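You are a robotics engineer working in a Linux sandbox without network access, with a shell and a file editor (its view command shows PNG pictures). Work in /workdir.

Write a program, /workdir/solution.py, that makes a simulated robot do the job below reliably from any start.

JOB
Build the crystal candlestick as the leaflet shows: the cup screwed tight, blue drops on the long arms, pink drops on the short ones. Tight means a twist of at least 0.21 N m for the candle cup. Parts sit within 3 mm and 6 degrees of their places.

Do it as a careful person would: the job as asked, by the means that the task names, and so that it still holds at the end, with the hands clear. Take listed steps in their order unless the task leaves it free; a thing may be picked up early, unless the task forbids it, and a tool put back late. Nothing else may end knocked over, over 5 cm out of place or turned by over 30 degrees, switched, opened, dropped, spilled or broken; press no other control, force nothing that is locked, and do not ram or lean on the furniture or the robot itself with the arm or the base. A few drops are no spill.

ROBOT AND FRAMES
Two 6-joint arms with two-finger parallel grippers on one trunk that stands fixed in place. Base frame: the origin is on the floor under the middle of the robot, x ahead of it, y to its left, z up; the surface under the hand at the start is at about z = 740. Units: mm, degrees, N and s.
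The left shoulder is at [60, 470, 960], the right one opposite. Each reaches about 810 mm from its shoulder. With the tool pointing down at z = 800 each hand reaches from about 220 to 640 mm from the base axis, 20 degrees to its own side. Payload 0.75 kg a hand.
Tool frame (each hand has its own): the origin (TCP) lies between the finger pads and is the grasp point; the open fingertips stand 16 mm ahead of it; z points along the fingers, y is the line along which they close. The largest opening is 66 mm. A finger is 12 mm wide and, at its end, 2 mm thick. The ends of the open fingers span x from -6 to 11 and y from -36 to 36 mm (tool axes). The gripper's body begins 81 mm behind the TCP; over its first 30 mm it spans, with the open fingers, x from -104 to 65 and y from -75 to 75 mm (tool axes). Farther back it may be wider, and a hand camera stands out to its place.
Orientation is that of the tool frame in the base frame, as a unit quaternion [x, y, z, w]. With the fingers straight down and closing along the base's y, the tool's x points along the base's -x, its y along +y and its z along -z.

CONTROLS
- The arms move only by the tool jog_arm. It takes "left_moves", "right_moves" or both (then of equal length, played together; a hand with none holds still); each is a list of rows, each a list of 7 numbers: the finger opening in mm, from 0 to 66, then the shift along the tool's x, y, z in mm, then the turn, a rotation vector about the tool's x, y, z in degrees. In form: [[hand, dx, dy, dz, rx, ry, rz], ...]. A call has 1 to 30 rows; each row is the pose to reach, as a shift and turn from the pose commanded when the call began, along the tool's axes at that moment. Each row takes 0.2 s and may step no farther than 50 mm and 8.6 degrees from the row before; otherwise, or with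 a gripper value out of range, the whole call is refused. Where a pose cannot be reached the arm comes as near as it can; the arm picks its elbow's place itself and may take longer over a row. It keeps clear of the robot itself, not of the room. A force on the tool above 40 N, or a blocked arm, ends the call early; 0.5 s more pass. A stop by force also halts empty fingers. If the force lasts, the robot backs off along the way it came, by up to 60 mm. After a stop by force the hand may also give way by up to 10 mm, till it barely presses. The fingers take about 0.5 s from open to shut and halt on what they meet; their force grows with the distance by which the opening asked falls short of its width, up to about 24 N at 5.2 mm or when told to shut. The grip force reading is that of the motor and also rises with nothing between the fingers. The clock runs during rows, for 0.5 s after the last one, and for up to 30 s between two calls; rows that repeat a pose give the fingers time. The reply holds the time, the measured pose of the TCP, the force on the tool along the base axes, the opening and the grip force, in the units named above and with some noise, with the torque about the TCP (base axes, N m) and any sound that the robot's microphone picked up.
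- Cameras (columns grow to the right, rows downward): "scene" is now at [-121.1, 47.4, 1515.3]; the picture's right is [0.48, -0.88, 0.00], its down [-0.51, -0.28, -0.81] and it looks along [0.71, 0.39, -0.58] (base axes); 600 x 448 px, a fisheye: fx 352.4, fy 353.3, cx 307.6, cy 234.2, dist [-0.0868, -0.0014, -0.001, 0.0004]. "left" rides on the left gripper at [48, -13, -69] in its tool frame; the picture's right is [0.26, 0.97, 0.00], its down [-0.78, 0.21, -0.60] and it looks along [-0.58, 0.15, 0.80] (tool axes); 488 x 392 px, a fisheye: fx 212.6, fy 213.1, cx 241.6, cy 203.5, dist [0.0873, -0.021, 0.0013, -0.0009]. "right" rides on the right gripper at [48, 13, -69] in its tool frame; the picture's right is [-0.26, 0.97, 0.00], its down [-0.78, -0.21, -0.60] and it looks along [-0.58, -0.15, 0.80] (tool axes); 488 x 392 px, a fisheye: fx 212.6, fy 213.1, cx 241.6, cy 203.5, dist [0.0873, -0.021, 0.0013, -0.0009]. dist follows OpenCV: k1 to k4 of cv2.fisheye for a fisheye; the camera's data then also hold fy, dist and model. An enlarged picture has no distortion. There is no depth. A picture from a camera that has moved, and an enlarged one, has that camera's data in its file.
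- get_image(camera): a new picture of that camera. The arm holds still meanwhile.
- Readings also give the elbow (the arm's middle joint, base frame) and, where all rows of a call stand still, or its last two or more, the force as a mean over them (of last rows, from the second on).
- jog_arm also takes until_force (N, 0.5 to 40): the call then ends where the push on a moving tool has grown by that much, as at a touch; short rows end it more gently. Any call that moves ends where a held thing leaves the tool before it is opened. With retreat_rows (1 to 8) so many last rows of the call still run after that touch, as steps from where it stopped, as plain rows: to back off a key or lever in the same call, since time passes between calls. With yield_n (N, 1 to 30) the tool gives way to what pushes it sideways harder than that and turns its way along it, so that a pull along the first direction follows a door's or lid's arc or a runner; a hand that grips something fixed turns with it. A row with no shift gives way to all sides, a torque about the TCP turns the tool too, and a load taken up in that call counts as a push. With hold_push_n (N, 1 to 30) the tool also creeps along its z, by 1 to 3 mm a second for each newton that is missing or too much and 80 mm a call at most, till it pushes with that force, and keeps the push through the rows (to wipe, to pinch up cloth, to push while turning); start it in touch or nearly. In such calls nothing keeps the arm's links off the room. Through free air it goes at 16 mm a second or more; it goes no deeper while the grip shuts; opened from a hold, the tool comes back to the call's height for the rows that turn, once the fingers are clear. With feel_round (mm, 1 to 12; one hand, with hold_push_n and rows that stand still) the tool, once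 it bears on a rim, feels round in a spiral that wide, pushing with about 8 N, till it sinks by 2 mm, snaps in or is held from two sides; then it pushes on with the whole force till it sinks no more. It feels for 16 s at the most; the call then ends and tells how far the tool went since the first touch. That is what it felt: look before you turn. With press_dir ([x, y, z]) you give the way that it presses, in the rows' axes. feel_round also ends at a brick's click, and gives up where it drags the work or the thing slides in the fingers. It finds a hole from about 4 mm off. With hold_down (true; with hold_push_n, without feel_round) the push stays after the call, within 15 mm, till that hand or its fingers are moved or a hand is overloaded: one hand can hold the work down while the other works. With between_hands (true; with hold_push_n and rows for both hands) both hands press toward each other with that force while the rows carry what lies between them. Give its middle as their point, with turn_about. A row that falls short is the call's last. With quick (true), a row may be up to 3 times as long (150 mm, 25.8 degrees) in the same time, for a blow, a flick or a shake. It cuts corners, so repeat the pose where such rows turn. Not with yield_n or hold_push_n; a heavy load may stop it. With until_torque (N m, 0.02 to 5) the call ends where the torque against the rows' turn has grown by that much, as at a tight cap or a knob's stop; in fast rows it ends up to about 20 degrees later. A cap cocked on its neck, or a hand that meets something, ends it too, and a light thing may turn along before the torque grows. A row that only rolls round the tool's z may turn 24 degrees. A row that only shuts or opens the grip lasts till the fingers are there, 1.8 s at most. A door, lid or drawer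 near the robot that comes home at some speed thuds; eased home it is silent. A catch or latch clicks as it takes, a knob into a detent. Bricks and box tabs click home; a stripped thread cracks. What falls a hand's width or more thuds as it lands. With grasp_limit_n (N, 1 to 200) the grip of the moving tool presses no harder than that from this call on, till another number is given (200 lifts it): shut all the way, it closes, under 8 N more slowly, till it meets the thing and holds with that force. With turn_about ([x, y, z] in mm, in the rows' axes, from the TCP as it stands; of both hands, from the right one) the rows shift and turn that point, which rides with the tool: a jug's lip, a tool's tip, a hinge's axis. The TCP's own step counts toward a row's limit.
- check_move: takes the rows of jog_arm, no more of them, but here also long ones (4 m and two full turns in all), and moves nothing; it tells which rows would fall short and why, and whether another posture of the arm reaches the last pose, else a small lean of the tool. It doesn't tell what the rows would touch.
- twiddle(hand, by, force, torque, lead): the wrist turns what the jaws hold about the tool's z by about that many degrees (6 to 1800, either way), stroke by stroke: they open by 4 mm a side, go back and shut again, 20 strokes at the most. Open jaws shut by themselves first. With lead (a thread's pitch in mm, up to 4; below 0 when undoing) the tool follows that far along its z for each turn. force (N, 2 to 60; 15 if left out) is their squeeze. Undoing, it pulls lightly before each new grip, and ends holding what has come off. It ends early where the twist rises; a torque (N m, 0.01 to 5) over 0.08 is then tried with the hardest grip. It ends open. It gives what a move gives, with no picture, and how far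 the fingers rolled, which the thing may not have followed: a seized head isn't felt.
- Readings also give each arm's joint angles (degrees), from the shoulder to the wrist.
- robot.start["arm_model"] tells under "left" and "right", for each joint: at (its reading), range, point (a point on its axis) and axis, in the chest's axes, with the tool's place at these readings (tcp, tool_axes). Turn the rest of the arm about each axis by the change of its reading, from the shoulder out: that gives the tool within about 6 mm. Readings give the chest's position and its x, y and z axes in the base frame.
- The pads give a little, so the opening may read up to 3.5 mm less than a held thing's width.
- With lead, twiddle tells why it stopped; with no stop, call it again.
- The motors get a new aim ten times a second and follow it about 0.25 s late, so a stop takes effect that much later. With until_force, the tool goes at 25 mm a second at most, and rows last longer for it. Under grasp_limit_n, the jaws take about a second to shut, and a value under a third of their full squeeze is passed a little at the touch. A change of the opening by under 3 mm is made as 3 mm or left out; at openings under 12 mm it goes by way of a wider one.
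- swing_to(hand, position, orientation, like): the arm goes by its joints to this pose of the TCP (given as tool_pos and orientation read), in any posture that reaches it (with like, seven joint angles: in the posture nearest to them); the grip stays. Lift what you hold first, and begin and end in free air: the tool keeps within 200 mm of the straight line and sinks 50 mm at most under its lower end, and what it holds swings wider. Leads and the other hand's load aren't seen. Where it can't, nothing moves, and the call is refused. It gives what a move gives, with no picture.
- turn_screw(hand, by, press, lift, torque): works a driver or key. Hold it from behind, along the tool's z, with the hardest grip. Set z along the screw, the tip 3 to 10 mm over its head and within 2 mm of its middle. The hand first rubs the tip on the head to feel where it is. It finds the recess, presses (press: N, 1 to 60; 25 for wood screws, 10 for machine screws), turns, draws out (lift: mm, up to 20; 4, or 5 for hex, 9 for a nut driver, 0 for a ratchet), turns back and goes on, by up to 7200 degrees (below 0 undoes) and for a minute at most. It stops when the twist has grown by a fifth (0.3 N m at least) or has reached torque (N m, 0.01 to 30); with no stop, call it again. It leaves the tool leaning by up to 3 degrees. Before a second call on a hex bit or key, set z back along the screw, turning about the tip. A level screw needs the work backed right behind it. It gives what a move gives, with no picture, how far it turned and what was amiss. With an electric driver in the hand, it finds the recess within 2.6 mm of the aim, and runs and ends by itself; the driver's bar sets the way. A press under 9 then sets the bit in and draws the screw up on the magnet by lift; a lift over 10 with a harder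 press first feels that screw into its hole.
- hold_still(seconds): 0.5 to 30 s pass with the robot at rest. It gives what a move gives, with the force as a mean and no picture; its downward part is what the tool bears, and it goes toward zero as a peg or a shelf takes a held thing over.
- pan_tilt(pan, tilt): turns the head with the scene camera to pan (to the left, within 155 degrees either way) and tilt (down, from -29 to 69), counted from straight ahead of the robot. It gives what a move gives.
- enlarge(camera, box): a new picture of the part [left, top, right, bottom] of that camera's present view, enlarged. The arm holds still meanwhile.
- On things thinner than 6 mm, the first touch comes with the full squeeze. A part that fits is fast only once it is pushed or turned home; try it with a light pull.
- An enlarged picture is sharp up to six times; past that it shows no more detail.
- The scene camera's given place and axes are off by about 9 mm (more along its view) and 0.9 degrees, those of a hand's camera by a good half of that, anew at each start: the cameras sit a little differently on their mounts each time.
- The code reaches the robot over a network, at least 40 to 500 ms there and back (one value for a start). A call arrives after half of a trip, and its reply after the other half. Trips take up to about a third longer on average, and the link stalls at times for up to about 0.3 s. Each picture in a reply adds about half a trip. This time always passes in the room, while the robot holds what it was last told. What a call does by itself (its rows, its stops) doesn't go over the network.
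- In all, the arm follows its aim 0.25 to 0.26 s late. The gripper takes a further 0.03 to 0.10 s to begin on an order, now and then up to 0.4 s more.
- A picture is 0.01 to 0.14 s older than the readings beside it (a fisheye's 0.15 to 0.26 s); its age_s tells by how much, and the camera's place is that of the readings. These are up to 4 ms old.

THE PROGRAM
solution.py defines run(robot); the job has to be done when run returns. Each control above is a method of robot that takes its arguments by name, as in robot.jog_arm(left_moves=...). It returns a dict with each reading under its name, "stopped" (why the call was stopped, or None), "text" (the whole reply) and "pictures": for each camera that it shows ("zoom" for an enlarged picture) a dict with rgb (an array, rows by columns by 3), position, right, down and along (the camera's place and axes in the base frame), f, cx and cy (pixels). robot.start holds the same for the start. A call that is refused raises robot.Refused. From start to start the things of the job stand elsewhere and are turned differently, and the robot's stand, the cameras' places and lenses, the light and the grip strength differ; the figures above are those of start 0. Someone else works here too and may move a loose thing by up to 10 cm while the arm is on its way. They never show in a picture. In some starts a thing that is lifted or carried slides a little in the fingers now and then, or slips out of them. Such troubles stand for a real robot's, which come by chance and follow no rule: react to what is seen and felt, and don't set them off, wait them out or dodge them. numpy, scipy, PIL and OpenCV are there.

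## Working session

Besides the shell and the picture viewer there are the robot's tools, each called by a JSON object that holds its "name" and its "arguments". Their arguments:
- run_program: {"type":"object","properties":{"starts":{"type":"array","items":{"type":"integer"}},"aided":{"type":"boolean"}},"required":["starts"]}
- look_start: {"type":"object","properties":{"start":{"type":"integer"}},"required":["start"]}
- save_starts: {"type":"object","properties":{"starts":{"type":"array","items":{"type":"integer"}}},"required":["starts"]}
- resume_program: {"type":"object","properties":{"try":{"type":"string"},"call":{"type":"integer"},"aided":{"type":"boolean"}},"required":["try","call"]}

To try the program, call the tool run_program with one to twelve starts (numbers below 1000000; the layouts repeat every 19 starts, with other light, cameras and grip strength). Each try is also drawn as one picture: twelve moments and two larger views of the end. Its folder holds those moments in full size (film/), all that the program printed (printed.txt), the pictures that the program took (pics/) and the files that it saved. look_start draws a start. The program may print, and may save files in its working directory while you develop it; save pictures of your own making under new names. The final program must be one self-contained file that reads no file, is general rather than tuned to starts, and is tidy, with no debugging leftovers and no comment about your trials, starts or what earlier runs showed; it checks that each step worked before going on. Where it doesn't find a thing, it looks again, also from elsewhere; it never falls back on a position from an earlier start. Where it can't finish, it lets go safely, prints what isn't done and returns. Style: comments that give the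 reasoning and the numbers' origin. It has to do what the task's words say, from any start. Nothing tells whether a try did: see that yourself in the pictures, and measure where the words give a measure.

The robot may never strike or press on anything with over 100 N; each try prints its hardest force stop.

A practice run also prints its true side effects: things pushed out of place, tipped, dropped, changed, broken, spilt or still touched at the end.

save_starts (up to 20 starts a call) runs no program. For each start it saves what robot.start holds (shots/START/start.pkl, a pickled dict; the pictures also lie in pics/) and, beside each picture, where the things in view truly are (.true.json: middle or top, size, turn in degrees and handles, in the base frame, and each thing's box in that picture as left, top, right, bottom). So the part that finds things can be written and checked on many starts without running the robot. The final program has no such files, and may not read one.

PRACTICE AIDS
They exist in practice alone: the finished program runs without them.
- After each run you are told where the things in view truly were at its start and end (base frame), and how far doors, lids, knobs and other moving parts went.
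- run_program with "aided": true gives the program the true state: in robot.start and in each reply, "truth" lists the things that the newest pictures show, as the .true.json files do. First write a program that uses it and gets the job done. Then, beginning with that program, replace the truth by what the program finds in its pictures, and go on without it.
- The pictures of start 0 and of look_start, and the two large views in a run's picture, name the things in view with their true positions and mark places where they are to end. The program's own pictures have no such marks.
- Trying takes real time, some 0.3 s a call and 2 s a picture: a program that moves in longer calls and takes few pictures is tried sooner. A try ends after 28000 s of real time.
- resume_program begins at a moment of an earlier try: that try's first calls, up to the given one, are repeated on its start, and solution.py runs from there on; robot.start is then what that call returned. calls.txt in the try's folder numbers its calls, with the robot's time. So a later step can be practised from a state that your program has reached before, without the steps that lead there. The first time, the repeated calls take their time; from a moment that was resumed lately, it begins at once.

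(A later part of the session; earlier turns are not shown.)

View /tmp/a.png

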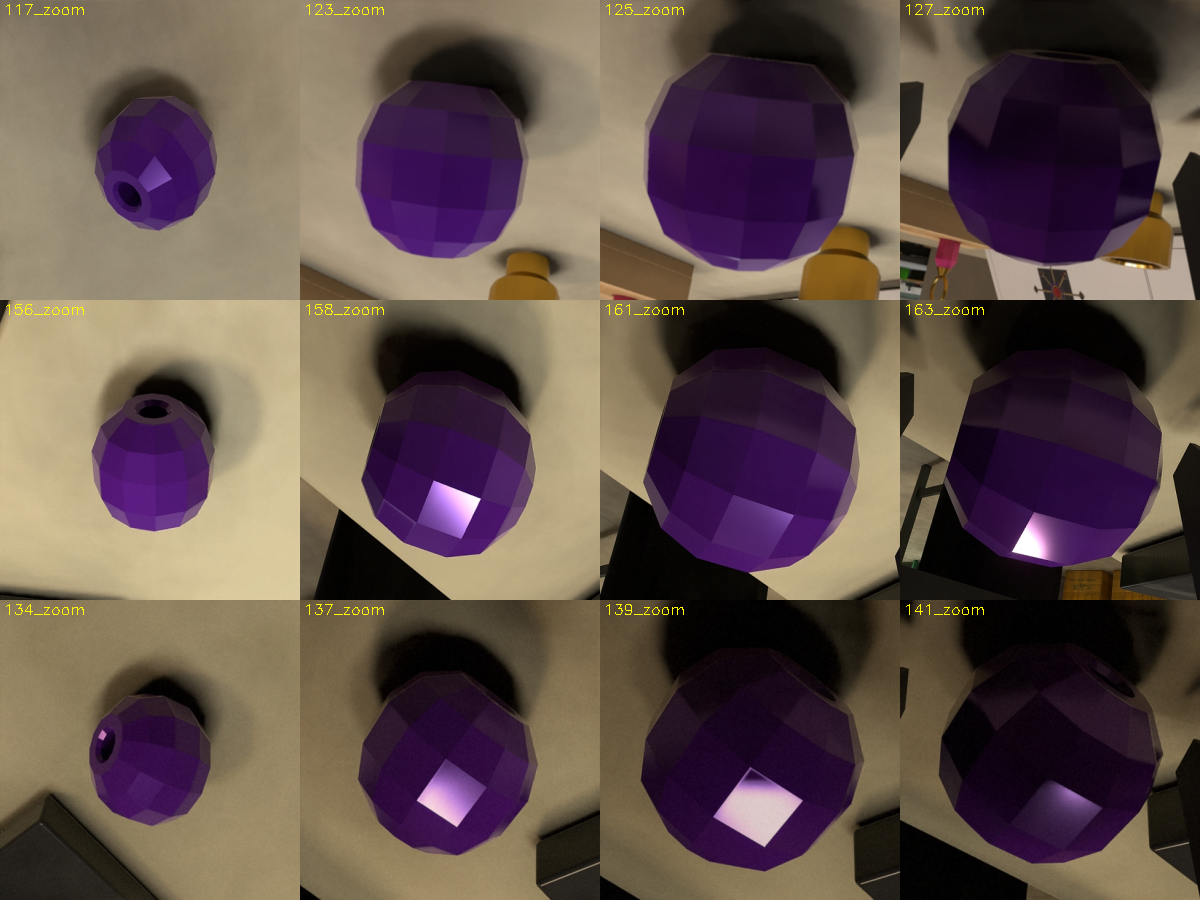

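```bash
cd /workdir && cat src/a_head.py src/b_shapes.py
```

```text
"""Builds the crystal candlestick of the leaflet.

The arms' readings are off by millimetres and degrees, so nothing is taken on trust: the outlines
of the parts are fitted in enlarged pictures, and one Kalman filter learns from these fits where
the parts are and how arms and cameras differ from their readings. All lengths are in mm and all
angles in radians, unless multiplied by DEG.
"""
import itertools
from collections import Counter
from contextlib import suppress
from functools import partial

import cv2
import numpy as np
from scipy.spatial import ConvexHull
from scipy.spatial.transform import Rotation

DEG = np.pi / 180
TABLE = 740.0
X, Y, Z = np.eye(3)
SIDES = ('left', 'right')


class Setback(Exception):
    """A step did not work out; the message says what was seen or felt."""


# ---------------------------------------------------------------- frames

def turn(vector):
    return cv2.Rodrigues(np.asarray(vector, float))[0]


def frame(place=(0, 0, 0), axes=np.eye(3)):
    pose = np.eye(4)
    pose[:3, :3], pose[:3, 3] = axes, place
    return pose


def inverse(pose):
    return frame(-pose[:3, 3] @ pose[:3, :3], pose[:3, :3].T)


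def carry(pose, points):
    return np.asarray(points, float) @ pose[:3, :3].T + pose[:3, 3]


def shifted(pose, shift):
    return frame(pose[:3, 3] + shift, pose[:3, :3])


def nudged(pose, twist):
    """The pose shifted by twist[:3] and turned by twist[3:] about its own origin."""
    return frame(pose[:3, 3] + twist[:3], turn(twist[3:]) @ pose[:3, :3])


def between(first, second):
    """The twist that nudges the first pose into the second."""
    spin = Rotation.from_matrix(second[:3, :3] @ first[:3, :3].T).as_rotvec()
    return np.r_[second[:3, 3] - first[:3, 3], spin]


def upright(place, yaw=0.0):
    return frame(place, turn(yaw * Z))


def heading(vector):
    return np.arctan2(vector[1], vector[0])


def level(angle):
    return np.array([np.cos(angle), np.sin(angle), 0.0])


def on_table(pose):
    """The pose set straight and onto the table."""
    return upright([pose[0, 3], pose[1, 3], TABLE], heading(pose[:, 0]))


def wrapped(angle, period=2 * np.pi):
    return (angle + period / 2) % period - period / 2


def lean_of(pose):
    return np.arccos(np.clip(pose[2, 2], -1, 1))


def tool_axes(yaw, tilt):
    """Fingers closing level and leaning by tilt toward the heading yaw, the camera behind them."""
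    return turn(yaw * Z) @ turn(-tilt * Y) @ np.diag([-1.0, 1.0, -1.0])


def lever(point, axes=np.eye(3)):
    """Maps a twist about this point, along these axes, to the same twist about the origin."""
    matrix = np.zeros((6, 6))
    matrix[:3, :3] = matrix[3:, 3:] = axes
    matrix[:3, 3:] = np.cross(point, axes.T).T
    return matrix


def spread(shift, spin):
    """Standard deviations of a twist from mm and degrees, one or three of each."""
    return np.r_[np.ones(3) * shift, np.ones(3) * spin * DEG]


# ---------------------------------------------------------------- arm geometry

# From robot.start["arm_model"]: shoulder to elbow to wrist to TCP. The elbow sits 60 mm off the
# upper arm's line, which bends the zero of two joints by 11.2 degrees.
UPPER_ARM, FOREARM, HAND, ELBOW_BEND = 305.9, 300.0, 199.7, 11.22 * DEG
SHOULDER = {'left': np.array([60.0, 470.0, 960.0]), 'right': np.array([60.0, -470.0, 960.0])}
MIRROR = {'left': -1, 'right': 1}
# The joints' ranges less a margin. Elbow and wrist stay bent: a straight elbow may fold the other
# way, and the two rolls of a straight wrist line up.
JOINT_LOW = np.array([-120, -95, 17, -100, 14, -168]) * DEG
JOINT_HIGH = np.array([120, 67, 150, 100, 120, 168]) * DEG


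def forward(side, q):
    """The tool's pose, and a point on and the direction of each joint's axis."""
    sign, shoulder = MIRROR[side], SHOULDER[side]
    upper = turn(sign * q[0] * Z) @ turn((q[1] + ELBOW_BEND) * Y)
    elbow = shoulder + UPPER_ARM * upper[:, 2]
    fore = upper @ turn((q[2] - ELBOW_BEND) * Y) @ turn(sign * q[3] * Z)
    wrist = elbow + FOREARM * fore[:, 2]
    tool = fore @ turn(q[4] * Y) @ turn(sign * q[5] * Z)
    points = np.array([shoulder, shoulder, elbow, wrist, wrist, wrist])
    axes = np.array([sign * Z, upper[:, 1], upper[:, 1], sign * fore[:, 2], fore[:, 1],
                     sign * tool[:, 2]])
    return frame(wrist + HAND * tool[:, 2], tool), points, axes


def joints_for(side, pose, least_bend=0.0):
    """Joint angles, elbow up, for this pose or the nearest that leaves the elbow so far bent."""
    sign = MIRROR[side]
    wrist = pose[:3, 3] - HAND * pose[:3, 2] - SHOULDER[side]
    bend = np.arccos(np.clip((wrist @ wrist - UPPER_ARM ** 2 - FOREARM ** 2)
                             / (2 * UPPER_ARM * FOREARM), -1, np.cos(least_bend)))
    pitch = (np.arctan2(np.hypot(wrist[0], wrist[1]), wrist[2])
             - np.arctan2(FOREARM * np.sin(bend), UPPER_ARM + FOREARM * np.cos(bend)))
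    rest = (turn(heading(wrist) * Z) @ turn((pitch + bend) * Y)).T @ pose[:3, :3]
    return np.array([sign * heading(wrist), pitch - ELBOW_BEND, bend + ELBOW_BEND,
                     sign * heading(rest[:, 2]), np.arccos(np.clip(rest[2, 2], -1, 1)),
                     sign * np.arctan2(rest[2, 1], -rest[2, 0])])


def gravity_load(tool, points, axes, payload=0.0):
    """Rough weight torque on each joint in N m, for links of about 1 kg each."""
    masses = ((1.0, (points[0] + points[2]) / 2, 2), (1.0, (points[2] + points[3]) / 2, 3),
              (1.0, carry(tool, [10, 0, -110]), 6), (payload, tool[:3, 3], 6))
    load = np.zeros(6)
    for mass, centre, count in masses:
        load[:count] -= 0.00981 * mass * np.cross(axes, centre - points)[:count, 2]
    return load


# ---------------------------------------------------------------- shapes
# Measured in enlarged pictures. A part's origin is the middle of its underside.

class Piece:
    """A convex solid of one colour. Its true edges may lie `rough` off, as rounded ones do."""

    def __init__(self, colour, corners, rough=0.05):
        self.colour, self.rough, self.corners = colour, rough, np.asarray(corners, float)
        self.planes = np.unique(ConvexHull(self.corners).equations.round(5), axis=0)
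        self.centre = self.corners.mean(0)
        self.radius = np.linalg.norm(self.corners - self.centre, axis=1).max()

    def entry(self, eye, rays):
        """How far along each ray, in ray lengths, it enters the piece; infinite if it misses."""
        rate = rays @ self.planes[:, :3].T + 1e-12
        meet = -(self.planes[:, :3] @ eye + self.planes[:, 3]) / rate
        enter = np.where(rate < 0, meet, -np.inf).max(1)
        leave = np.where(rate > 0, meet, np.inf).min(1)
        return np.where((enter < leave) & (leave > 0), enter, np.inf)

    def distance(self, points):
        """A lower bound of each point's distance; negative inside."""
        return (points @ self.planes[:, :3].T + self.planes[:, 3]).max(-1)


def lathe(profile, sides=24):
    """The corners of a turned shape from its (radius, height) pairs."""
    return np.array([radius * level(2 * np.pi * k / sides) + height * Z
                     for radius, height in profile for k in range(sides)])


def block(xs, ys, zs):
    return np.array(list(itertools.product(xs, ys, zs)), float)


# Heights on the foot: its collar, the round rod, the square that keys the crown, the thread.
COLLAR_TOP, CROWN_SEAT, KEY_TOP, STEM_TOP = 32.0, 130.0, 145.0, 153.0
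HUB_HEIGHT, RING_RADIUS, WIRE = 16.0, 10.0, 1.22
ARM_LENGTH = {'blue': 84.0, 'pink': 62.0}
DROP_HEIGHT = {'blue': 82.0, 'pink': 60.0}
HOLDER_TOP, DROP_PITCH, DROP_FOOTING = 26.0, 46.0, 8.0      # its holes: their spacing and floor


def crown_pieces():
    """The hub and eight arms, long and short by turns, each with a notch between two posts."""
    pieces = [Piece('gold', lathe([(11.5, 0), (11.5, 15.3), (10.8, HUB_HEIGHT)]))]
    for k in range(8):
        end, width = ARM_LENGTH['pink' if k % 2 else 'blue'], (-1.4, 1.4)
        for xs, zs in (((11, end), (0, 3)), ((end - 3, end), (3, 8)),
                       ((end - 16, end - 13), (3, 7))):
            pieces.append(Piece('gold', block(xs, width, zs) @ turn(k * 45 * DEG * Z).T))
    return pieces


def drop_pieces(colour):
    """The prism, its cap and the ring, which stands in the y-z plane."""
    top = DROP_HEIGHT[colour]
    pieces = [Piece(colour, lathe([(3, 0), (7.25, 8), (7.25, top - 29.2), (4.9, top - 24.2)], 8),
                    rough=0.12),
              Piece('gold', lathe([(4.8, top - 24.2), (2.2, top - 19.2)], 16))]
    section = lathe([(WIRE, 0)], 8) + (RING_RADIUS - WIRE) * Y
    for k in range(16):
        ends = np.vstack([section @ turn(step * np.pi / 8 * X).T for step in (k, k + 1)])
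        pieces.append(Piece('gold', ends + (top - RING_RADIUS) * Z))
    return pieces


SHAPES = {
    'foot': [Piece('dark', block((-50, 50), (-50, 50), (0, 21)), rough=0.8),
             Piece('gold', lathe([(20, 21), (20, 24), (10, COLLAR_TOP)]), rough=0.6),
             Piece('gold', lathe([(4.4, COLLAR_TOP), (4.4, CROWN_SEAT)], 16)),
             Piece('gold', block((-3.1, 3.1), (-3.1, 3.1), (CROWN_SEAT, KEY_TOP))),
             Piece('gold', lathe([(3, KEY_TOP), (3, STEM_TOP - 1), (2.2, STEM_TOP)], 16))],
    # The beads have 12 and 10 facets; these are their mean radii.
    'round bead': [Piece('purple', lathe([(10.9, 0), (19.6, 6), (23.7, 15), (23.7, 27),
                                          (19.6, 36), (10.9, 42)]), rough=0.3)],
    'long bead': [Piece('teal', lathe([(8.9, 0), (13.8, 8.5), (16.7, 21), (16.7, 35),
                                       (13.8, 47.5), (8.9, 56)]), rough=0.3)],
    'crown': crown_pieces(),
    'cup': [Piece('gold', lathe([(9.5, 0), (9.5, 9.5)])),
            Piece('gold', lathe([(10, 9.5), (14.5, 14.5), (15.1, 31)]), rough=0.2)],
    'candle': [Piece('red', lathe([(10.5, 0), (10.5, 61), (4, 68)]))],
    'blue': drop_pieces('blue'),
    'pink': drop_pieces('pink'),
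    'blue holder': [Piece('wood', block((-95, 95), (-22, 22), (0, HOLDER_TOP)))],
    'pink holder': [Piece('wood', block((-95, 95), (-22, 22), (0, HOLDER_TOP)))],
}
HOLES = [frame([(k - 1.5) * DROP_PITCH, 0, DROP_FOOTING]) for k in range(4)]
# The part of a drop's prism that sticks out of its holder.
PRISMS = {colour: Piece(colour, lathe([(7.25, HOLDER_TOP - DROP_FOOTING), (7.25, top - 29.2),
                                       (4.9, top - 24.2)], 8), rough=0.5)
          for colour, top in DROP_HEIGHT.items()}
# For each kind: the height at which the pads take it, how far ahead of the TCP that is on the
# pads, and its width there. The crown is taken by its hub, above the arms; a drop by its ring.
GRIPS = {'foot': (100, 4, 8.8), 'round bead': (21, 8, 47), 'long bead': (28, 8, 33),
         'crown': (11, 10, 23), 'cup': (23, 6, 30), 'candle': (48, 5, 21),
         'blue': (DROP_HEIGHT['blue'] - RING_RADIUS, 10, 20),
         'pink': (DROP_HEIGHT['pink'] - RING_RADIUS, 10, 20)}
# A part that has fallen over: how high its axis then lies. A drop is then taken by its prism.
ON_SIDE = {'round bead': 23.0, 'long bead': 16.0, 'cup': 14.5, 'candle': 10.5,
           'blue': 6.7, 'pink': 6.7}
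SIDE_GRIPS = {**GRIPS, **{colour: (top - 35, 10, 13.4) for colour, top in DROP_HEIGHT.items()}}


def surface_points(pieces, spacing=8.0):
    """Points all over a shape, to keep the hand away from."""
    points = []
    for piece in pieces:
        grid = block(*(np.linspace(low, high, int((high - low) / spacing) + 2)
                       for low, high in zip(piece.corners.min(0), piece.corners.max(0))))
        points += [piece.corners, grid[abs(piece.distance(grid)) < 2]]
    points = np.vstack(points)
    return points[np.unique(np.round(points / 6), axis=0, return_index=True)[1]]


SURFACES = {kind: surface_points(pieces) for kind, pieces in SHAPES.items()}
HULLS = {kind: Piece('hull', points) for kind, points in SURFACES.items()}
RADIUS = {kind: np.hypot(points[:, 0], points[:, 1]).max() for kind, points in SURFACES.items()}

# One finger in the tool frame, y counted outward from its pad: the tapering tip, and the arch
# behind it, which only hides things and bumps into them.
FINGER_TIP = np.vstack([block((-2.4, 7.5), (0, 2), [16]),
                        [[-16.4, 3.9, -25], [12.2, 3.9, -25], [-7.4, 20, -25], [15.9, 19.7, -25]]])
FINGER_ARCH = np.vstack([FINGER_TIP[4:], block((-24, 24), (4, 40), (-50, -81))])
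FINGERS = {sign: [Piece('finger', FINGER_TIP * [1, sign, 1]),
                  Piece('finger', FINGER_ARCH * [1, sign, 1])] for sign in (-1, 1)}
# The gripper's body as the manual gives it, and the camera that stands out from it.
HAND_BODY = [Piece('finger', block((-104, 65), (-75, 75), (-81, -111))),
             Piece('finger', block((-104, 75), (-75, 75), (-111, -230))),
             Piece('finger', block((30, 72), (-36, 36), (-60, -111)))]
# The robot's own platform, which juts out toward the table.
PLATFORM = Piece('finger', block((-400, 180), (-700, 700), (600, 838)))


def finger_solids(tool, opening):
    return [(piece, tool @ frame(sign * opening / 2 * Y))
            for sign, pieces in FINGERS.items() for piece in pieces]
```

```bash
cd /workdir && cat src/c_see.py src/e_survey.py
```

```text
# ---------------------------------------------------------------- pictures

# Hue, half its range (degrees) and the saturation from which a colour counts fully, once the
# picture is divided by the table's colour. The beads' facets are nearly grey at a grazing angle.
COLOURS = {'gold': (40, 24, 0.5), 'purple': (280, 36, 0.14), 'teal': (190, 24, 0.12),
           'blue': (205, 28, 0.35), 'pink': (344, 22, 0.42), 'red': (2, 17, 0.33)}


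def table_colour(rgb):
    """The commonest colour among the brighter pixels, which is the table's."""
    pixels = cv2.resize(rgb, (80, 80), interpolation=cv2.INTER_AREA).reshape(-1, 3) + 1.0
    pixels = pixels[pixels[:, 1] >= np.percentile(pixels[:, 1], 50)]
    tint = pixels / pixels[:, 1:2]
    centre = np.median(tint, axis=0)
    for width in (0.1, 0.05, 0.03):
        weight = np.exp(-0.5 * ((tint - centre) ** 2).sum(1) / width ** 2) + 1e-12
        centre = weight @ tint / weight.sum()
    return centre


def camera_pose(data):
    axes = np.array([data['right'], data['down'], data['along']], float).T
    return frame(data['position'], Rotation.from_matrix(axes).as_matrix())


def fisheye_pixels(data, points):
    """Where points given in the camera's axes lie in its plain picture."""
    off_axis = np.hypot(points[:, 0], points[:, 1]) + 1e-9
    angle = np.arctan2(off_axis, points[:, 2])
    bent = angle * np.polyval(np.r_[data['dist'][::-1], 1], angle ** 2)
    return ([data['cx'], data['cy']]
            + points[:, :2] * (bent / off_axis)[:, None] * [data['f'], data['fy']])


def sample(image, pixels):
    pixels = np.asarray(pixels, np.float32)
    return cv2.remap(image, pixels[..., 0], pixels[..., 1], cv2.INTER_LINEAR,
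                     borderMode=cv2.BORDER_REPLICATE)


class Picture:
    """An enlarged picture, scaled so that the lit table is about 1 in all three colours."""

    def __init__(self, camera, data, white):
        self.camera = camera
        self.focal, self.middle = data['f'], np.array([data['cx'], data['cy']])
        rgb = (data['rgb'] / white).astype(np.float32)
        self.rgb = rgb / max(float(np.percentile(rgb[::4, ::4, 1], 85)), 20.0)
        self.size = np.array(rgb.shape[1::-1])
        self.hsv = cv2.cvtColor(cv2.GaussianBlur(self.rgb, (0, 0), 0.8) + 0.02, cv2.COLOR_RGB2HSV)
        self.cache = {}

    def project(self, points):
        """Pixels of points given in the camera's axes."""
        return self.middle + self.focal * points[..., :2] / np.maximum(points[..., 2:], 1.0)

    def inside(self, pixels, border=4):
        return ((pixels >= border) & (pixels < self.size - border)).all(-1)

    def mask(self, colour):
        """From 0 to 1, how much each pixel has this colour."""
        if colour not in self.cache:
            hue, saturation, value = cv2.split(self.hsv)
            if colour in COLOURS:
                middle, width, full = COLOURS[colour]
                mask = (np.clip((width - abs(wrapped(hue - middle, 360))) / 8, 0, 1)
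                        * np.clip(2 * saturation / full - 1, 0, 1))
            else:     # the foot and the fingers are dark and grey
                mask = np.clip((0.62 - value) / 0.25, 0, 1) * np.clip(3 - 5 * saturation, 0, 1)
            self.cache[colour] = mask.astype(np.float32)
        return self.cache[colour]

    def slope(self, colour, blur):
        """The blurred mask's gradient, of length 1 at a clean edge."""
        if (colour, blur) not in self.cache:
            soft = cv2.GaussianBlur(self.mask(colour), (0, 0), blur)
            self.cache[colour, blur] = cv2.merge(
                [cv2.Sobel(soft, -1, dx, 1 - dx, scale=np.hypot(blur, 0.8) * 2.5 / 8)
                 for dx in (1, 0)])
        return self.cache[colour, blur]


class Outline:
    """Points along the visible outline of some solids, all given in the camera's axes."""

    def __init__(self, picture, solids, others, pivot, keep=None):
        self.picture = picture
        found = [self.trace(piece, pose) for piece, pose in solids]
        self.points, self.normals = (np.vstack([part[k] for part in found]) for k in (0, 1))
        counts = [len(part[0]) for part in found]
        self.colours = np.repeat([piece.colour for piece, _ in solids], counts)
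        rough = np.repeat([piece.rough for piece, _ in solids], counts)
        self.blur = np.hypot(0.6, rough * picture.focal / self.points[:, 2])    # pixels
        self.pixels = picture.project(self.points)
        self.select(picture.inside(self.pixels) & (self.points[:, 2] > 20))
        if keep:
            self.select(keep(self.points))
        self.select(~self.hidden(solids + others))
        # How each pixel moves under a twist of the solids about the pivot.
        x, y, z = self.points.T
        by_shift = picture.focal * np.array([[1 / z, 0 * z, -x / z ** 2],
                                             [0 * z, 1 / z, -y / z ** 2]]).transpose(2, 0, 1)
        by_spin = np.cross((self.points - pivot)[:, None], by_shift)
        self.motion = np.concatenate([by_shift, by_spin], axis=2)
        self.across = np.einsum('ni,nij->nj', self.normals, self.motion)

    def __len__(self):
        return len(self.points)

    def select(self, chosen):
        for name in ('points', 'normals', 'colours', 'blur', 'pixels'):
            setattr(self, name, getattr(self, name)[chosen])

    def trace(self, piece, pose, spacing=4.0):
        """Evenly spaced points round one solid's silhouette, with their outward normals."""
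        corners = carry(pose, piece.corners)
        pixels = self.picture.project(corners)
        hull = cv2.convexHull(pixels.astype(np.float32), returnPoints=False)[:, 0]
        ahead = np.roll(hull, -1)
        edges = pixels[ahead] - pixels[hull]
        lengths = np.hypot(*edges.T) + 1e-9
        run = np.r_[0, np.cumsum(lengths)]
        stops = np.arange(spacing / 2, run[-1], max(spacing, run[-1] / 600))
        k = np.searchsorted(run, stops) - 1
        share = ((stops - run[k]) / lengths[k])[:, None]
        first, second = corners[hull[k]], corners[ahead[k]]
        # Even steps in the picture are even steps in the inverse of depth.
        near, far = (1 - share) / np.maximum(first[:, 2:], 1), share / np.maximum(second[:, 2:], 1)
        normals = edges[k, ::-1] * [1, -1] / lengths[k, None]
        return (near * first + far * second) / (near + far), normals

    def hidden(self, solids):
        """Points with something in front of them, or with their own colour just outside."""
        outside = (self.pixels + 2 * self.normals - self.picture.middle) / self.picture.focal
        rays = np.c_[outside, np.ones(len(self))] * self.points[:, 2:]
        ways = rays / np.linalg.norm(rays, axis=1, keepdims=True)
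        hidden = np.zeros(len(self), bool)
        for piece, pose in solids:
            centre = carry(pose, piece.centre)
            near = np.flatnonzero(centre @ centre - (ways @ centre) ** 2 < piece.radius ** 2)
            if len(near):
                depth = piece.entry(-pose[:3, 3] @ pose[:3, :3], rays[near] @ pose[:3, :3])
                alike = self.colours[near] == piece.colour
                hidden[near] |= (depth < 1) | (np.isfinite(depth) & alike)
        return hidden

    def search(self, doubt, random):
        """The twist within this covariance that lays the outline best on its colours' borders,
        which are blurred at first, by as much as the outline may be off, and then ever less."""
        some = random.permutation(len(self))[:130]
        pixels, normals, colours = self.pixels[some], self.normals[some], self.colours[some]

        def score(twists, blur):
            moved = pixels + np.einsum('nij,hj->hni', self.motion[some], twists, optimize=True)
            slopes = [(sample(self.picture.slope(colour, blur), moved[:, colours == colour])
                       * normals[colours == colour]).sum(2) for colour in sorted(set(colours))]
            return np.clip(-np.hstack(slopes), -0.3, 0.7).mean(1)

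        reach = np.sqrt(np.trace(self.across.T @ self.across @ doubt) / len(self))
        blurs = [blur for blur in (12, 8, 5, 3, 2) if blur < reach / 1.5] + [1.2]
        return self.breed(np.zeros(6), 2 * doubt, doubt, blurs, score, random)

    def settle(self, now, doubt, random, reach=7):
        """The like on edges of any colour, since facets seen at a grazing angle lose theirs."""
        steps, _, fitting = self.profiles(reach)
        fitting = np.sqrt(np.clip(fitting, 0, 0.4)).astype(np.float32)
        rows = np.arange(len(self))

        def score(twists, blur):
            soft = cv2.GaussianBlur(fitting, (13, 1), 2 * blur)
            columns = np.rint(((twists - now) @ self.across.T - steps[0]) * 2).astype(int)
            return 2 * soft[rows, np.clip(columns, 0, len(steps) - 1)].mean(1)

        first = np.linalg.inv(np.linalg.inv(doubt) + self.across.T @ self.across / len(self))
        return self.breed(now, first, doubt, (1.5, 1.0, 0.7), score, random)

    def breed(self, start, step, doubt, blurs, score, random):
        """For each blur: 900 twists scattered round the best 12, by about that blur's width."""
        best, belief = start[None], np.linalg.inv(doubt)
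        for blur in blurs:
            twists = np.vstack([best, best[random.integers(len(best), size=900)]
                                + random.standard_normal((900, 6)) @ np.linalg.cholesky(step).T])
            merit = score(twists, blur) - 0.004 * ((twists @ belief) * twists).sum(1)
            best = twists[np.argsort(-merit)[:12]]
            step = np.linalg.inv(belief + self.across.T @ self.across / len(self) * 3 / blur ** 2)
        return best[0]

    def profiles(self, reach):
        """Along each point's normal: the contrast, and the part of it that suits the outline."""
        steps = np.arange(-reach - 2.5, reach + 2.6, 0.5)
        line = self.pixels[:, None] + steps[:, None] * self.normals[:, None]
        sideways = self.normals[:, None, ::-1] * [1, -1]
        shade = sum(sample(self.picture.rgb, line + k * sideways) for k in (-1, 0, 1)) / 3
        own = np.zeros(line.shape[:2])
        for colour in set(self.colours):
            chosen = self.colours == colour
            own[chosen] = sample(self.picture.mask(colour), line[chosen])
        contrast = np.linalg.norm(shade[:, 3:-7] - shade[:, 7:-3], axis=2)
        inner, outer = own[:, :-10], own[:, 10:]
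        return steps[5:-5], contrast, contrast * (0.4 + 0.6 * inner) * (1 - 0.75 * outer)

    def edges(self, reach):
        """For each point, how far out the nearest fitting edge lies (pixels) and its strength."""
        steps, contrast, fitting = self.profiles(reach)
        peak = (fitting * np.exp(-0.5 * (steps / reach) ** 2)).argmax(1)
        window = np.clip(peak[:, None] + np.arange(-2, 3), 0, len(steps) - 1)
        weight = np.take_along_axis(contrast, window, 1) ** 3 + 1e-12
        return (weight * steps[window]).sum(1) / weight.sum(1), fitting[np.arange(len(self)), peak]

    def colour_share(self):
        """How much of the band just inside the outline has the right colour."""
        inner = self.pixels[:, None] - self.normals[:, None] * np.array([1.5, 3.0, 8.0])[:, None]
        return sum(sample(self.picture.mask(colour), inner[self.colours == colour]).max(1).sum()
                   for colour in set(self.colours)) / len(self)


# ---------------------------------------------------------------- the table from the head camera

FARTHEST = 700.0      # the x beyond which no hand could take a part
CELL = 5.0
GRID = np.stack(np.meshgrid(np.arange(150, 950, CELL), np.arange(-550, 600, CELL), [TABLE],
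                            indexing='ij'), -1)[:, :, 0]
# For each kind: its telling colour, that colour's height and breadth, and the turns to try.
MARKS = {'foot': ('dark', 15, 20, range(-45, 45, 15)), 'crown': ('gold', 8, 8, range(-45, 45, 10)),
         'round bead': ('purple', 21, 10, [0]), 'long bead': ('teal', 28, 10, [0]),
         'candle': ('red', 35, 10, [0]), 'cup': ('gold', 18, 8, [0]),
         'blue holder': ('blue', 45, 25, range(-60, 61, 15)),
         'pink holder': ('pink', 35, 30, range(-60, 61, 15)),
         'blue': ('blue', 31, 8, []), 'pink': ('pink', 20, 8, [])}
TUMBLED = spread([12, 12, 1], [7, 7, 10])     # doubt about a part that is tried on its side


def on_side(kind, place, yaw, roll=0.0):
    """Lying with its middle over this place, its top toward yaw and its side at roll down."""
    return (upright(place + ON_SIDE[kind] * Z, yaw) @ frame(axes=turn(90 * DEG * Y))
            @ upright(-MARKS[kind][1] * Z, -roll))


def enlarge(robot, camera, points, margin=0.0, widest=150):
    """An enlarged picture's data, framing these points with a margin in mm."""
    ahead = carry(inverse(camera.eye), points)
    pixels = fisheye_pixels(camera.lens, ahead)
    size = np.array(camera.lens['rgb'].shape[1::-1])
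    scale = camera.lens['f'] / np.linalg.norm(ahead.mean(0))
    half = np.ptp(pixels, axis=0).max() / 2 + margin * scale
    half = np.clip(half, size[0] / 12, widest)      # more than six times shows nothing new
    centre = np.clip((pixels.max(0) + pixels.min(0)) / 2, half + 1, size - half - 1)
    box = np.r_[centre - half, centre + half].round(1).tolist()
    return robot.enlarge(camera=camera.name, box=box)['pictures']['zoom']


def panorama(robot, head):
    """The whole work area in one picture, pieced together from two enlarged ones."""
    tiles = [enlarge(robot, head, block((210, 760), ys, [TABLE]), 20)
             for ys in ((0, 500), (-460, 40))]
    focal = min(tile['f'] for tile in tiles)
    corners = np.vstack([(np.array([[0, 0], tile['rgb'].shape[1::-1]]) - [tile['cx'], tile['cy']])
                         * focal / tile['f'] for tile in tiles])
    middle, size = -corners.min(0), np.ptp(corners, axis=0).astype(int)
    rgb = np.zeros((size[1], size[0], 3), np.uint8)
    for tile in tiles:
        scale = focal / tile['f']
        warp = np.c_[np.eye(2) * scale, middle - scale * np.array([tile['cx'], tile['cy']])]
        cv2.warpAffine(np.ascontiguousarray(tile['rgb']), warp, tuple(size), rgb,
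                       cv2.INTER_LINEAR, cv2.BORDER_TRANSPARENT)
    white = np.mean([table_colour(tile['rgb']) for tile in tiles], axis=0)
    return Picture(head, dict(tiles[0], rgb=rgb, f=focal, cx=middle[0], cy=middle[1]), white)


class Survey:
    """A wide picture of the table, in which to find parts whose places aren't known."""

    def __init__(self, world, picture):
        self.world, self.picture = world, picture
        _, saturation, value = cv2.split(picture.hsv)
        self.plain = cv2.medianBlur(((saturation < 0.13) & (value > 0.5)).astype(np.uint8), 5)

    def pixels(self, points):
        return self.picture.project(carry(inverse(self.picture.camera.eye), points))

    def from_above(self, image, height=0.0, breadth=1.0):
        """The image's values over GRID at this height, blurred by that breadth."""
        pixels = self.pixels(GRID + height * Z)
        seen = sample(cv2.blur(image.astype(np.float32), (3, 3)), pixels)
        return cv2.GaussianBlur(seen * self.picture.inside(pixels), (0, 0), breadth / CELL)

    def covered(self, things, grow):
        """The pixels that these things take up, with all that rests on them."""
        mask = np.zeros(self.plain.shape, np.uint8)
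        for thing in self.world.things:
            for piece, pose in thing.solids() if thing.root in things else []:
                outline = self.pixels(carry(pose, piece.corners)).round().astype(np.int32)
                cv2.fillConvexPoly(mask, cv2.convexHull(outline), 1)
        return cv2.dilate(mask, np.ones((2 * grow + 1, 2 * grow + 1), np.uint8))

    def in_front(self, thing, places):
        """Whether it could stand there. The sample at the back of the table has the same parts."""
        back = np.interp(places[..., 1], GRID[0, :, 1], self.world.back)
        return places[..., 0] < np.minimum(FARTHEST, back + RADIUS[thing.kind] + 20)

    def sightings(self, thing, count=5):
        """Places below the strongest patches of its colour that have bare table around."""
        colour, height, breadth, _ = MARKS[thing.kind]
        taken = self.covered([other for other in self.world.things
                              if other is not thing and not other.missing], 2)
        strength = self.from_above(self.picture.mask(colour) * (1 - taken), height, breadth)
        if thing.kind == 'foot':
            strength *= np.sqrt(self.from_above(self.picture.mask('gold'), COLLAR_TOP, 10))
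        strength *= np.clip(self.from_above(self.plain | taken, height, 50) / 0.5, 0, 1) ** 4
        peaks = ((strength == cv2.dilate(strength, np.ones((9, 9), np.uint8))) & (strength > 0.005)
                 & self.in_front(thing, GRID))
        return GRID[peaks][np.argsort(-strength[peaks])[:count]]

    def fit_standing(self, thing, place):
        """The (merit, pose, doubt) of the best fit upright near this place."""
        _, _, breadth, yaws = MARKS[thing.kind]
        doubt = STANDING + spread([max(breadth, 12), 12, 0], [0, 0, 7])
        first = 0.0 if thing.lies else thing.yaw
        poses = [upright(place, first + yaw * DEG) for yaw in yaws]
        merit, pose = self.world.best_fit(self.picture, thing, poses, doubt)
        return merit, on_table(pose) if merit else None, doubt

    def fit_lying(self, thing, place):
        """The like on its side. A drop lies on a facet, with its ring 22.5 degrees off level."""
        kind, height = thing.kind, MARKS[thing.kind][1]
        ray = place + height * Z - self.picture.camera.eye[:3, 3]
        place = place + (ON_SIDE[kind] - height) * (ray / ray[2] - Z)
        rolls = (-22.5, 22.5) if kind in DROP_HEIGHT else (0,)
        poses = [on_side(kind, place, yaw * DEG, roll * DEG)
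                 for yaw in range(0, 360, 24) for roll in rolls]
        merit, pose = self.world.best_fit(self.picture, thing, poses, TUMBLED)
        return merit - 0.1, pose, TUMBLED / 2     # out of so many tries one fits a little by chance

    def find(self, thing, fallen=False):
        """Puts the thing where its outline fits best; leaves it as it was if there is no fit."""
        ways = [self.fit_standing] + [self.fit_lying] * (fallen and thing.kind in ON_SIDE)
        best, most = None, 0.0
        for place, way in itertools.product(self.sightings(thing), ways):
            merit, pose, doubt = way(thing, place)
            DBG.say('   tried', thing.kind, way.__name__, place, round(merit, 2)) if fallen else 0  #D
            if merit > most and self.in_front(thing, pose[:3, 3]):
                best, most = (pose, doubt), merit
            if most > 0.8:
                break
        DBG.say('survey', thing.kind, round(most, 2), None if best is None else best[0][:3, 3].round())  #D
        if best is None:
            return False
        thing.put(*best)
        return self.world.fit(self.picture, thing) > 0

    def map_table(self):
        """Which cells of GRID are open table. The table itself shows no sharp edges, so it ends
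        at the nearest ones that aren't the parts'; what stands behind becomes an obstacle."""
        ours = self.covered([thing for thing in self.world.things if not thing.missing], 12)
        soft = cv2.GaussianBlur(self.picture.rgb, (0, 0), 1.2)
        sharp = np.linalg.norm(cv2.morphologyEx(soft, cv2.MORPH_GRADIENT, np.ones((3, 3))), axis=2)
        edges = self.from_above((sharp > 0.13) & (ours == 0), breadth=3) > 0.2
        x, y = GRID[..., 0], GRID[..., 1]
        back = cv2.erode(np.where(edges & (x > 540), x, x.max()).min(0)[None], np.ones((1, 17)))[0]
        front = np.median(np.where(edges & (x < 330), x, x.min()).max(0))
        # Heights can't be seen, so take it all to rise a little more steeply than the leaflet.
        slope = (x >= back) & (x < back + 170) & (abs(y) < 440)
        raised = GRID + (10 + 1.6 * (x - back))[..., None] * Z
        self.world.back, self.world.clutter = back, raised[::3, ::4][slope[::3, ::4]]
        DBG.say('table from', front, 'to', back[30:200:20])  #D
        return (x > front) & (x < back) & (y > -400) & (y < 480)
```

```bash
cd /workdir && cat src/d_world.py
```

```text
# ---------------------------------------------------------------- what is known

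# Doubt about a part (mm, degrees) that stands on the table, beyond that about x, y and yaw.
STANDING = spread([0, 0, 0.1], [0.15, 0.15, 0])
IN_HOLE = spread([0.7, 0.7, 0.3], [1, 1, 2])
# The share by which a part's size in a picture misleads about its distance: facets, soft edges.
SIZE_DOUBT = {'round bead': 0.03, 'long bead': 0.035, 'blue': 0.01, 'pink': 0.01, 'cup': 0.015,
              'candle': 0.01}
# What the arm's model leaves unexplained; it is new after some 15 degrees of joint travel.
LOCAL_ERROR, LOCAL_SPAN = spread(0.5, 0.2), 15 * DEG
NOWHERE = frame([0, 0, -1000])     # where a part is kept while it can't be found


class Filter:
    """Errors of all poses in one vector, with their covariance."""

    def __init__(self):
        self.x, self.cov = np.zeros(0), np.zeros((0, 0))

    def add(self, doubt):
        slot = slice(len(self.x), len(self.x) + len(doubt))
        self.x, self.cov = np.pad(self.x, (0, len(doubt))), np.pad(self.cov, (0, len(doubt)))
        self.fade(slot, 0, doubt)
        return slot

    def fade(self, slot, kept, doubt):
        """Keeps a share of these errors and adds new doubt to them."""
        self.x[slot] *= kept
        self.cov[slot] *= kept
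        self.cov[:, slot] *= kept
        self.cov[slot, slot] += np.diag(np.square(doubt))

    def rates(self, slot, block_of_rates):
        """A 6 by n matrix: the twist about the origin for each unit of error."""
        rates = np.zeros((6, len(self.x)))
        rates[:, slot] = block_of_rates
        return rates


class Thing:
    """A part. Its parent is the hand that holds it, the part that it rests on, or None.

    Its error is a twist along the parent's axes about the point where it is gripped, since that
    is where it would swing in the fingers or on a hook.
    """

    def __init__(self, errors, kind, pose=NOWHERE, doubt=STANDING, parent=None):
        self.errors, self.kind, self.slot = errors, kind, errors.add(doubt)
        self.base, self.parent = pose, parent
        self.name = kind + ' drop' * (kind in DROP_HEIGHT)
        self.pivot = GRIPS[kind][0] * Z if kind in GRIPS else np.zeros(3)

    def put(self, pose, doubt, parent=None):
        """Starts afresh from this pose, given in the parent's frame if there is one."""
        self.errors.fade(self.slot, 0, doubt)
        self.base, self.parent = pose, parent

    def loosen(self, doubt):
        self.errors.fade(self.slot, 1, doubt)

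    @property
    def root(self):
        return self.parent.root if isinstance(self.parent, Thing) else self

    @property
    def built_in(self):
        return self.root is not self and self.root.kind == 'foot'

    @property
    def missing(self):
        return self.root.base is NOWHERE

    @property
    def lies(self):
        return not self.parent and lean_of(self.pose) > 45 * DEG

    @property
    def hand(self):
        return self.root.parent

    @property
    def own(self):
        return nudged(self.base @ frame(self.pivot), self.errors.x[self.slot]) @ frame(-self.pivot)

    @property
    def pose(self):
        return self.parent.pose @ self.own if self.parent else self.own

    @property
    def place(self):
        return self.pose[:3, 3]

    @property
    def yaw(self):
        return heading(self.pose[:, 0])

    def rates(self):
        pivot = carry(self.pose, self.pivot)
        if not self.parent:
            return self.errors.rates(self.slot, lever(pivot))
        return (self.parent.rates()
                + self.errors.rates(self.slot, lever(pivot, self.parent.pose[:3, :3])))

    def solids(self):
        pose = self.pose
        return [(piece, pose) for piece in SHAPES[self.kind]]

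    def marks(self):
        """The solids by which it is known in a picture, and the things that they belong to."""
        return self.solids(), [self]


class Holder(Thing):
    """Its wood is too like the table, so it is known by the prisms that stick out of it."""

    def __init__(self, errors, colour):
        super().__init__(errors, colour + ' holder')
        self.drops = [Thing(errors, colour, hole, IN_HOLE, self) for hole in HOLES]

    def marks(self):
        drops = [drop for drop in self.drops if drop.parent is self]
        return [(PRISMS[drop.kind], drop.pose) for drop in drops], drops


class HeadCamera:
    """The scene camera; the manual has it off by 9 mm, more along its view, and by 0.9 degrees."""

    def __init__(self, errors, data):
        self.errors, self.name, self.lens, self.white = errors, 'scene', data, None
        self.slot, self.given = errors.add(spread([7, 7, 14], 0.8)), camera_pose(data)

    @property
    def eye(self):
        return self.given @ nudged(np.eye(4), self.errors.x[self.slot])

    def eye_rates(self):
        eye = self.eye
        return self.errors.rates(self.slot, lever(eye[:3, 3], eye[:3, :3]))


class ArmModel:
    """Where an arm's tool and camera truly are for the joint angles q that it reads.

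    The errors: each joint's zero and its bending under weight, the shoulder's pose, the camera's
    mount, and a small rest that changes from place to place.
    """

    def __init__(self, errors, side, start):
        self.errors, self.name, self.lens = errors, side, start['pictures'][side]
        self.white, self.payload, self.opening = None, 0.0, start[side + '_grip_width']
        self.q = self.seen_at = joints_for(side, self.pose_in(start))
        self.mount = inverse(self.pose_in(start)) @ camera_pose(self.lens)
        # The manual has the tool off by some millimetres but 2 to 6 degrees: mostly at the wrist.
        self.zeros = errors.add(np.array([0.7, 0.7, 0.7, 2.5, 2.5, 2.5]) * DEG)
        self.bending = errors.add(np.array([0, 0.06, 0.12, 0.6, 0.6, 0.6]) * DEG)
        self.shoulder = errors.add(spread(5, 0.5))
        self.local = errors.add(LOCAL_ERROR)
        self.camera = errors.add(spread([4, 4, 8], 0.5))      # most along its view

    def pose_in(self, reply):
        return frame(reply[self.name + '_tool_pos'],
                     Rotation.from_quat(reply[self.name + '_orientation']).as_matrix())

    def age(self):
        """Before a picture: forgets the local error as far as the arm has moved since the last."""
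        kept = np.exp(-0.5 * np.sum((self.q - self.seen_at) ** 2) / LOCAL_SPAN ** 2)
        kept = min(kept, 0.98)
        self.errors.fade(self.local, kept, LOCAL_ERROR * np.sqrt(1 - kept ** 2))
        self.seen_at = self.q

    def chain(self, q):
        """Like forward, but with the errors known so far, and with the joints' loads."""
        x, shoulder = self.errors.x, frame(SHOULDER[self.name])
        load = gravity_load(*forward(self.name, q), self.payload)
        tool, points, axes = forward(self.name, q + x[self.zeros] + x[self.bending] * load)
        moved = nudged(shoulder, x[self.shoulder]) @ inverse(shoulder)
        tool = nudged(moved @ tool, x[self.local])
        return tool, carry(moved, points), axes @ moved[:3, :3].T, load

    def tool_at(self, q):
        return self.chain(q)[0]

    def joints_to(self, tool):
        """The readings at which the tool truly has this pose; just out of range if it's too far."""
        asked = tool
        for _ in range(4):
            q = joints_for(self.name, asked)
            asked = nudged(asked, between(self.tool_at(q), tool))
        return joints_for(self.name, asked, JOINT_LOW[2] - ELBOW_BEND - 1e-6)

    @property
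    def tool(self):
        return self.tool_at(self.q)

    pose = tool     # the frame of what it holds

    @property
    def eye(self):
        return self.tool @ self.mount @ nudged(np.eye(4), self.errors.x[self.camera])

    def rates(self):
        tool, points, axes, load = self.chain(self.q)
        joints = np.c_[np.cross(points, axes), axes].T
        rates = self.errors.rates(self.zeros, joints)
        rates[:, self.bending] = joints * load
        rates[:, self.shoulder], rates[:, self.local] = lever(points[0]), lever(tool[:3, 3])
        return rates

    def eye_rates(self):
        eye = self.eye
        return self.rates() + self.errors.rates(self.camera, lever(eye[:3, 3], eye[:3, :3]))


class Fingertips:
    """A hand's own fingertips as something to fit, which tells where its camera sits."""

    kind = 'fingers'

    def __init__(self, hand):
        self.hand, self.rates = hand, hand.rates

    @property
    def pose(self):
        return self.hand.tool

    def marks(self):
        return finger_solids(self.hand.tool, self.hand.opening)[::2], []


class World:
    """The parts and the cameras, and the fit that corrects them by a picture."""

    def __init__(self):
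        self.errors, self.arms = Filter(), {}
        self.things = [Thing(self.errors, kind) for kind in GRIPS if kind not in DROP_HEIGHT]
        for colour in DROP_HEIGHT:
            holder = Holder(self.errors, colour)
            self.things += [holder] + holder.drops
        self.random, self.unconfirmed = np.random.default_rng(0), []
        # Where the open table ends along each column of GRID, and points on what stands behind.
        self.back, self.clutter = GRID[-1, :, 0], np.zeros((0, 3))

    def all(self, kind):
        return [thing for thing in self.things if thing.kind == kind]

    def obstacles(self, skip=()):
        return np.vstack([self.clutter] + [carry(thing.pose, SURFACES[thing.kind])
                                           for thing in self.things
                                           if not (thing in skip or thing.hand or thing.missing)])

    def outline(self, picture, thing, pivot, extra):
        """The thing's outline as now expected, nudged by a further twist about the pivot."""
        view = inverse(picture.camera.eye)
        centre = carry(view @ thing.pose, pivot)
        moved = nudged(frame(centre), extra) @ frame(-centre) @ view
        marks, owners = thing.marks()
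        others = [solid for other in self.things if not (other in owners or other.missing)
                  for solid in other.solids()]
        others, keep = others + [(PLATFORM, np.eye(4))], None
        if thing.kind == 'fingers':
            # Only the foremost 30 mm of a finger are as straight as its model.
            def keep(points):
                return abs(carry(inverse(view @ thing.pose), points)[:, 2] - 1) < 17
        else:
            others += [solid for arm in self.arms.values()
                       for solid in finger_solids(arm.tool, arm.opening)]
        return Outline(picture, [(piece, moved @ pose) for piece, pose in marks],
                       [(piece, view @ pose) for piece, pose in others], centre, keep)

    def fit(self, picture, thing, least=0.5):
        """Corrects everything by the thing's outline and returns the fit's merit, up to 1; or
        changes nothing and returns 0 if less than that share of the outline is found.

        This is an iterated Kalman update. What the picture tells is the twist of the thing against
        the camera; a little of it is put down to the picture alone (extra).
        """
        errors, camera = self.errors, picture.camera
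        before, extra = errors.x.copy(), np.zeros(6)
        pivot = np.zeros(3) if thing.kind == 'fingers' else HULLS[thing.kind].centre
        found = 0.0
        for stage in ('search', 'settle', 3, 2.5):
            outline = self.outline(picture, thing, pivot, extra)
            if len(outline) < 20:
                found = 0.0
                break
            eye, centre = camera.eye, carry(thing.pose, pivot)
            rates = np.linalg.solve(lever(centre, eye[:3, :3]), thing.rates() - camera.eye_rates())
            ray = np.r_[carry(inverse(eye), centre), 0, 0, 0]
            pixel = ray[2] / picture.focal / RADIUS.get(thing.kind, 20)
            size_doubt = np.hypot(SIZE_DOUBT.get(thing.kind, 0.003), pixel)
            own_doubt = (np.diag(spread(0.05 + 0.0003 * ray[2], 0.15) ** 2)
                         + np.outer(ray, ray) * size_doubt ** 2)
            doubt = rates @ errors.cov @ rates.T + own_doubt
            now = rates @ (errors.x - before) + extra
            if stage == 'search':
                twist = outline.search(doubt, self.random)
            elif stage == 'settle':
                twist = outline.settle(now, doubt, self.random)
            else:
                offset, contrast = outline.edges(stage)
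                miss = offset
                for _ in range(5):
                    # Neighbouring points err alike, so a whole outline counts as 40 at most.
                    weight = (np.clip(contrast / 0.15, 0, 1) ** 2 * min(1, 40 / len(outline))
                              / (outline.blur * (1 + (miss / 2.5 / outline.blur) ** 2)) ** 2)
                    told = outline.across.T * weight @ outline.across
                    twist = np.linalg.solve(np.linalg.inv(doubt) + told,
                                            outline.across.T @ (weight * offset) + told @ now)
                    miss = offset - outline.across @ (twist - now)
                found = np.average((abs(miss) < 2 * outline.blur) & (contrast > 0.04),
                                   weights=1 / outline.blur)
            pull = np.linalg.solve(doubt, twist)
            errors.x, extra = before + errors.cov @ rates.T @ pull, own_doubt @ pull
        share = outline.colour_share() if found else 0.0
        # Deep shade takes the colour away; a clear outline makes up for that. A twist of over six
        # standard deviations is some other thing's.
        good = found >= least and share >= min(0.5, 1.1 - found) and pull @ twist < 40
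        DBG.fit(picture, thing, outline, found, good, locals())  #D
        if not good:
            errors.x = before
            return 0.0
        gain = errors.cov @ rates.T
        errors.cov = errors.cov - gain @ np.linalg.solve(np.eye(6) + told @ doubt, told) @ gain.T
        errors.cov = (errors.cov + errors.cov.T) / 2
        return found * share

    def best_fit(self, picture, thing, poses, doubt, least=0.5, moved=None, handicap=None):
        """Tries the thing, or the one to be moved with it, in each pose: (merit, best found)."""
        errors, moved, best = self.errors, moved or thing, (0.0, None)
        saved = errors.x.copy(), errors.cov.copy(), moved.base
        for pose in poses:
            moved.put(pose, doubt, moved.parent)
            merit = self.fit(picture, thing, least) - (handicap(moved.own) if handicap else 0)
            if merit > best[0]:
                best = merit, moved.own
            errors.x, errors.cov, moved.base = saved[0].copy(), saved[1].copy(), saved[2]
        return best

    def colour_share(self, picture, thing):
        """How well the picture bears out that the thing is there; a half if it would be hidden."""
        outline = self.outline(picture, thing, np.zeros(3), np.zeros(6))
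        return outline.colour_share() if len(outline) >= 12 else 0.5
```

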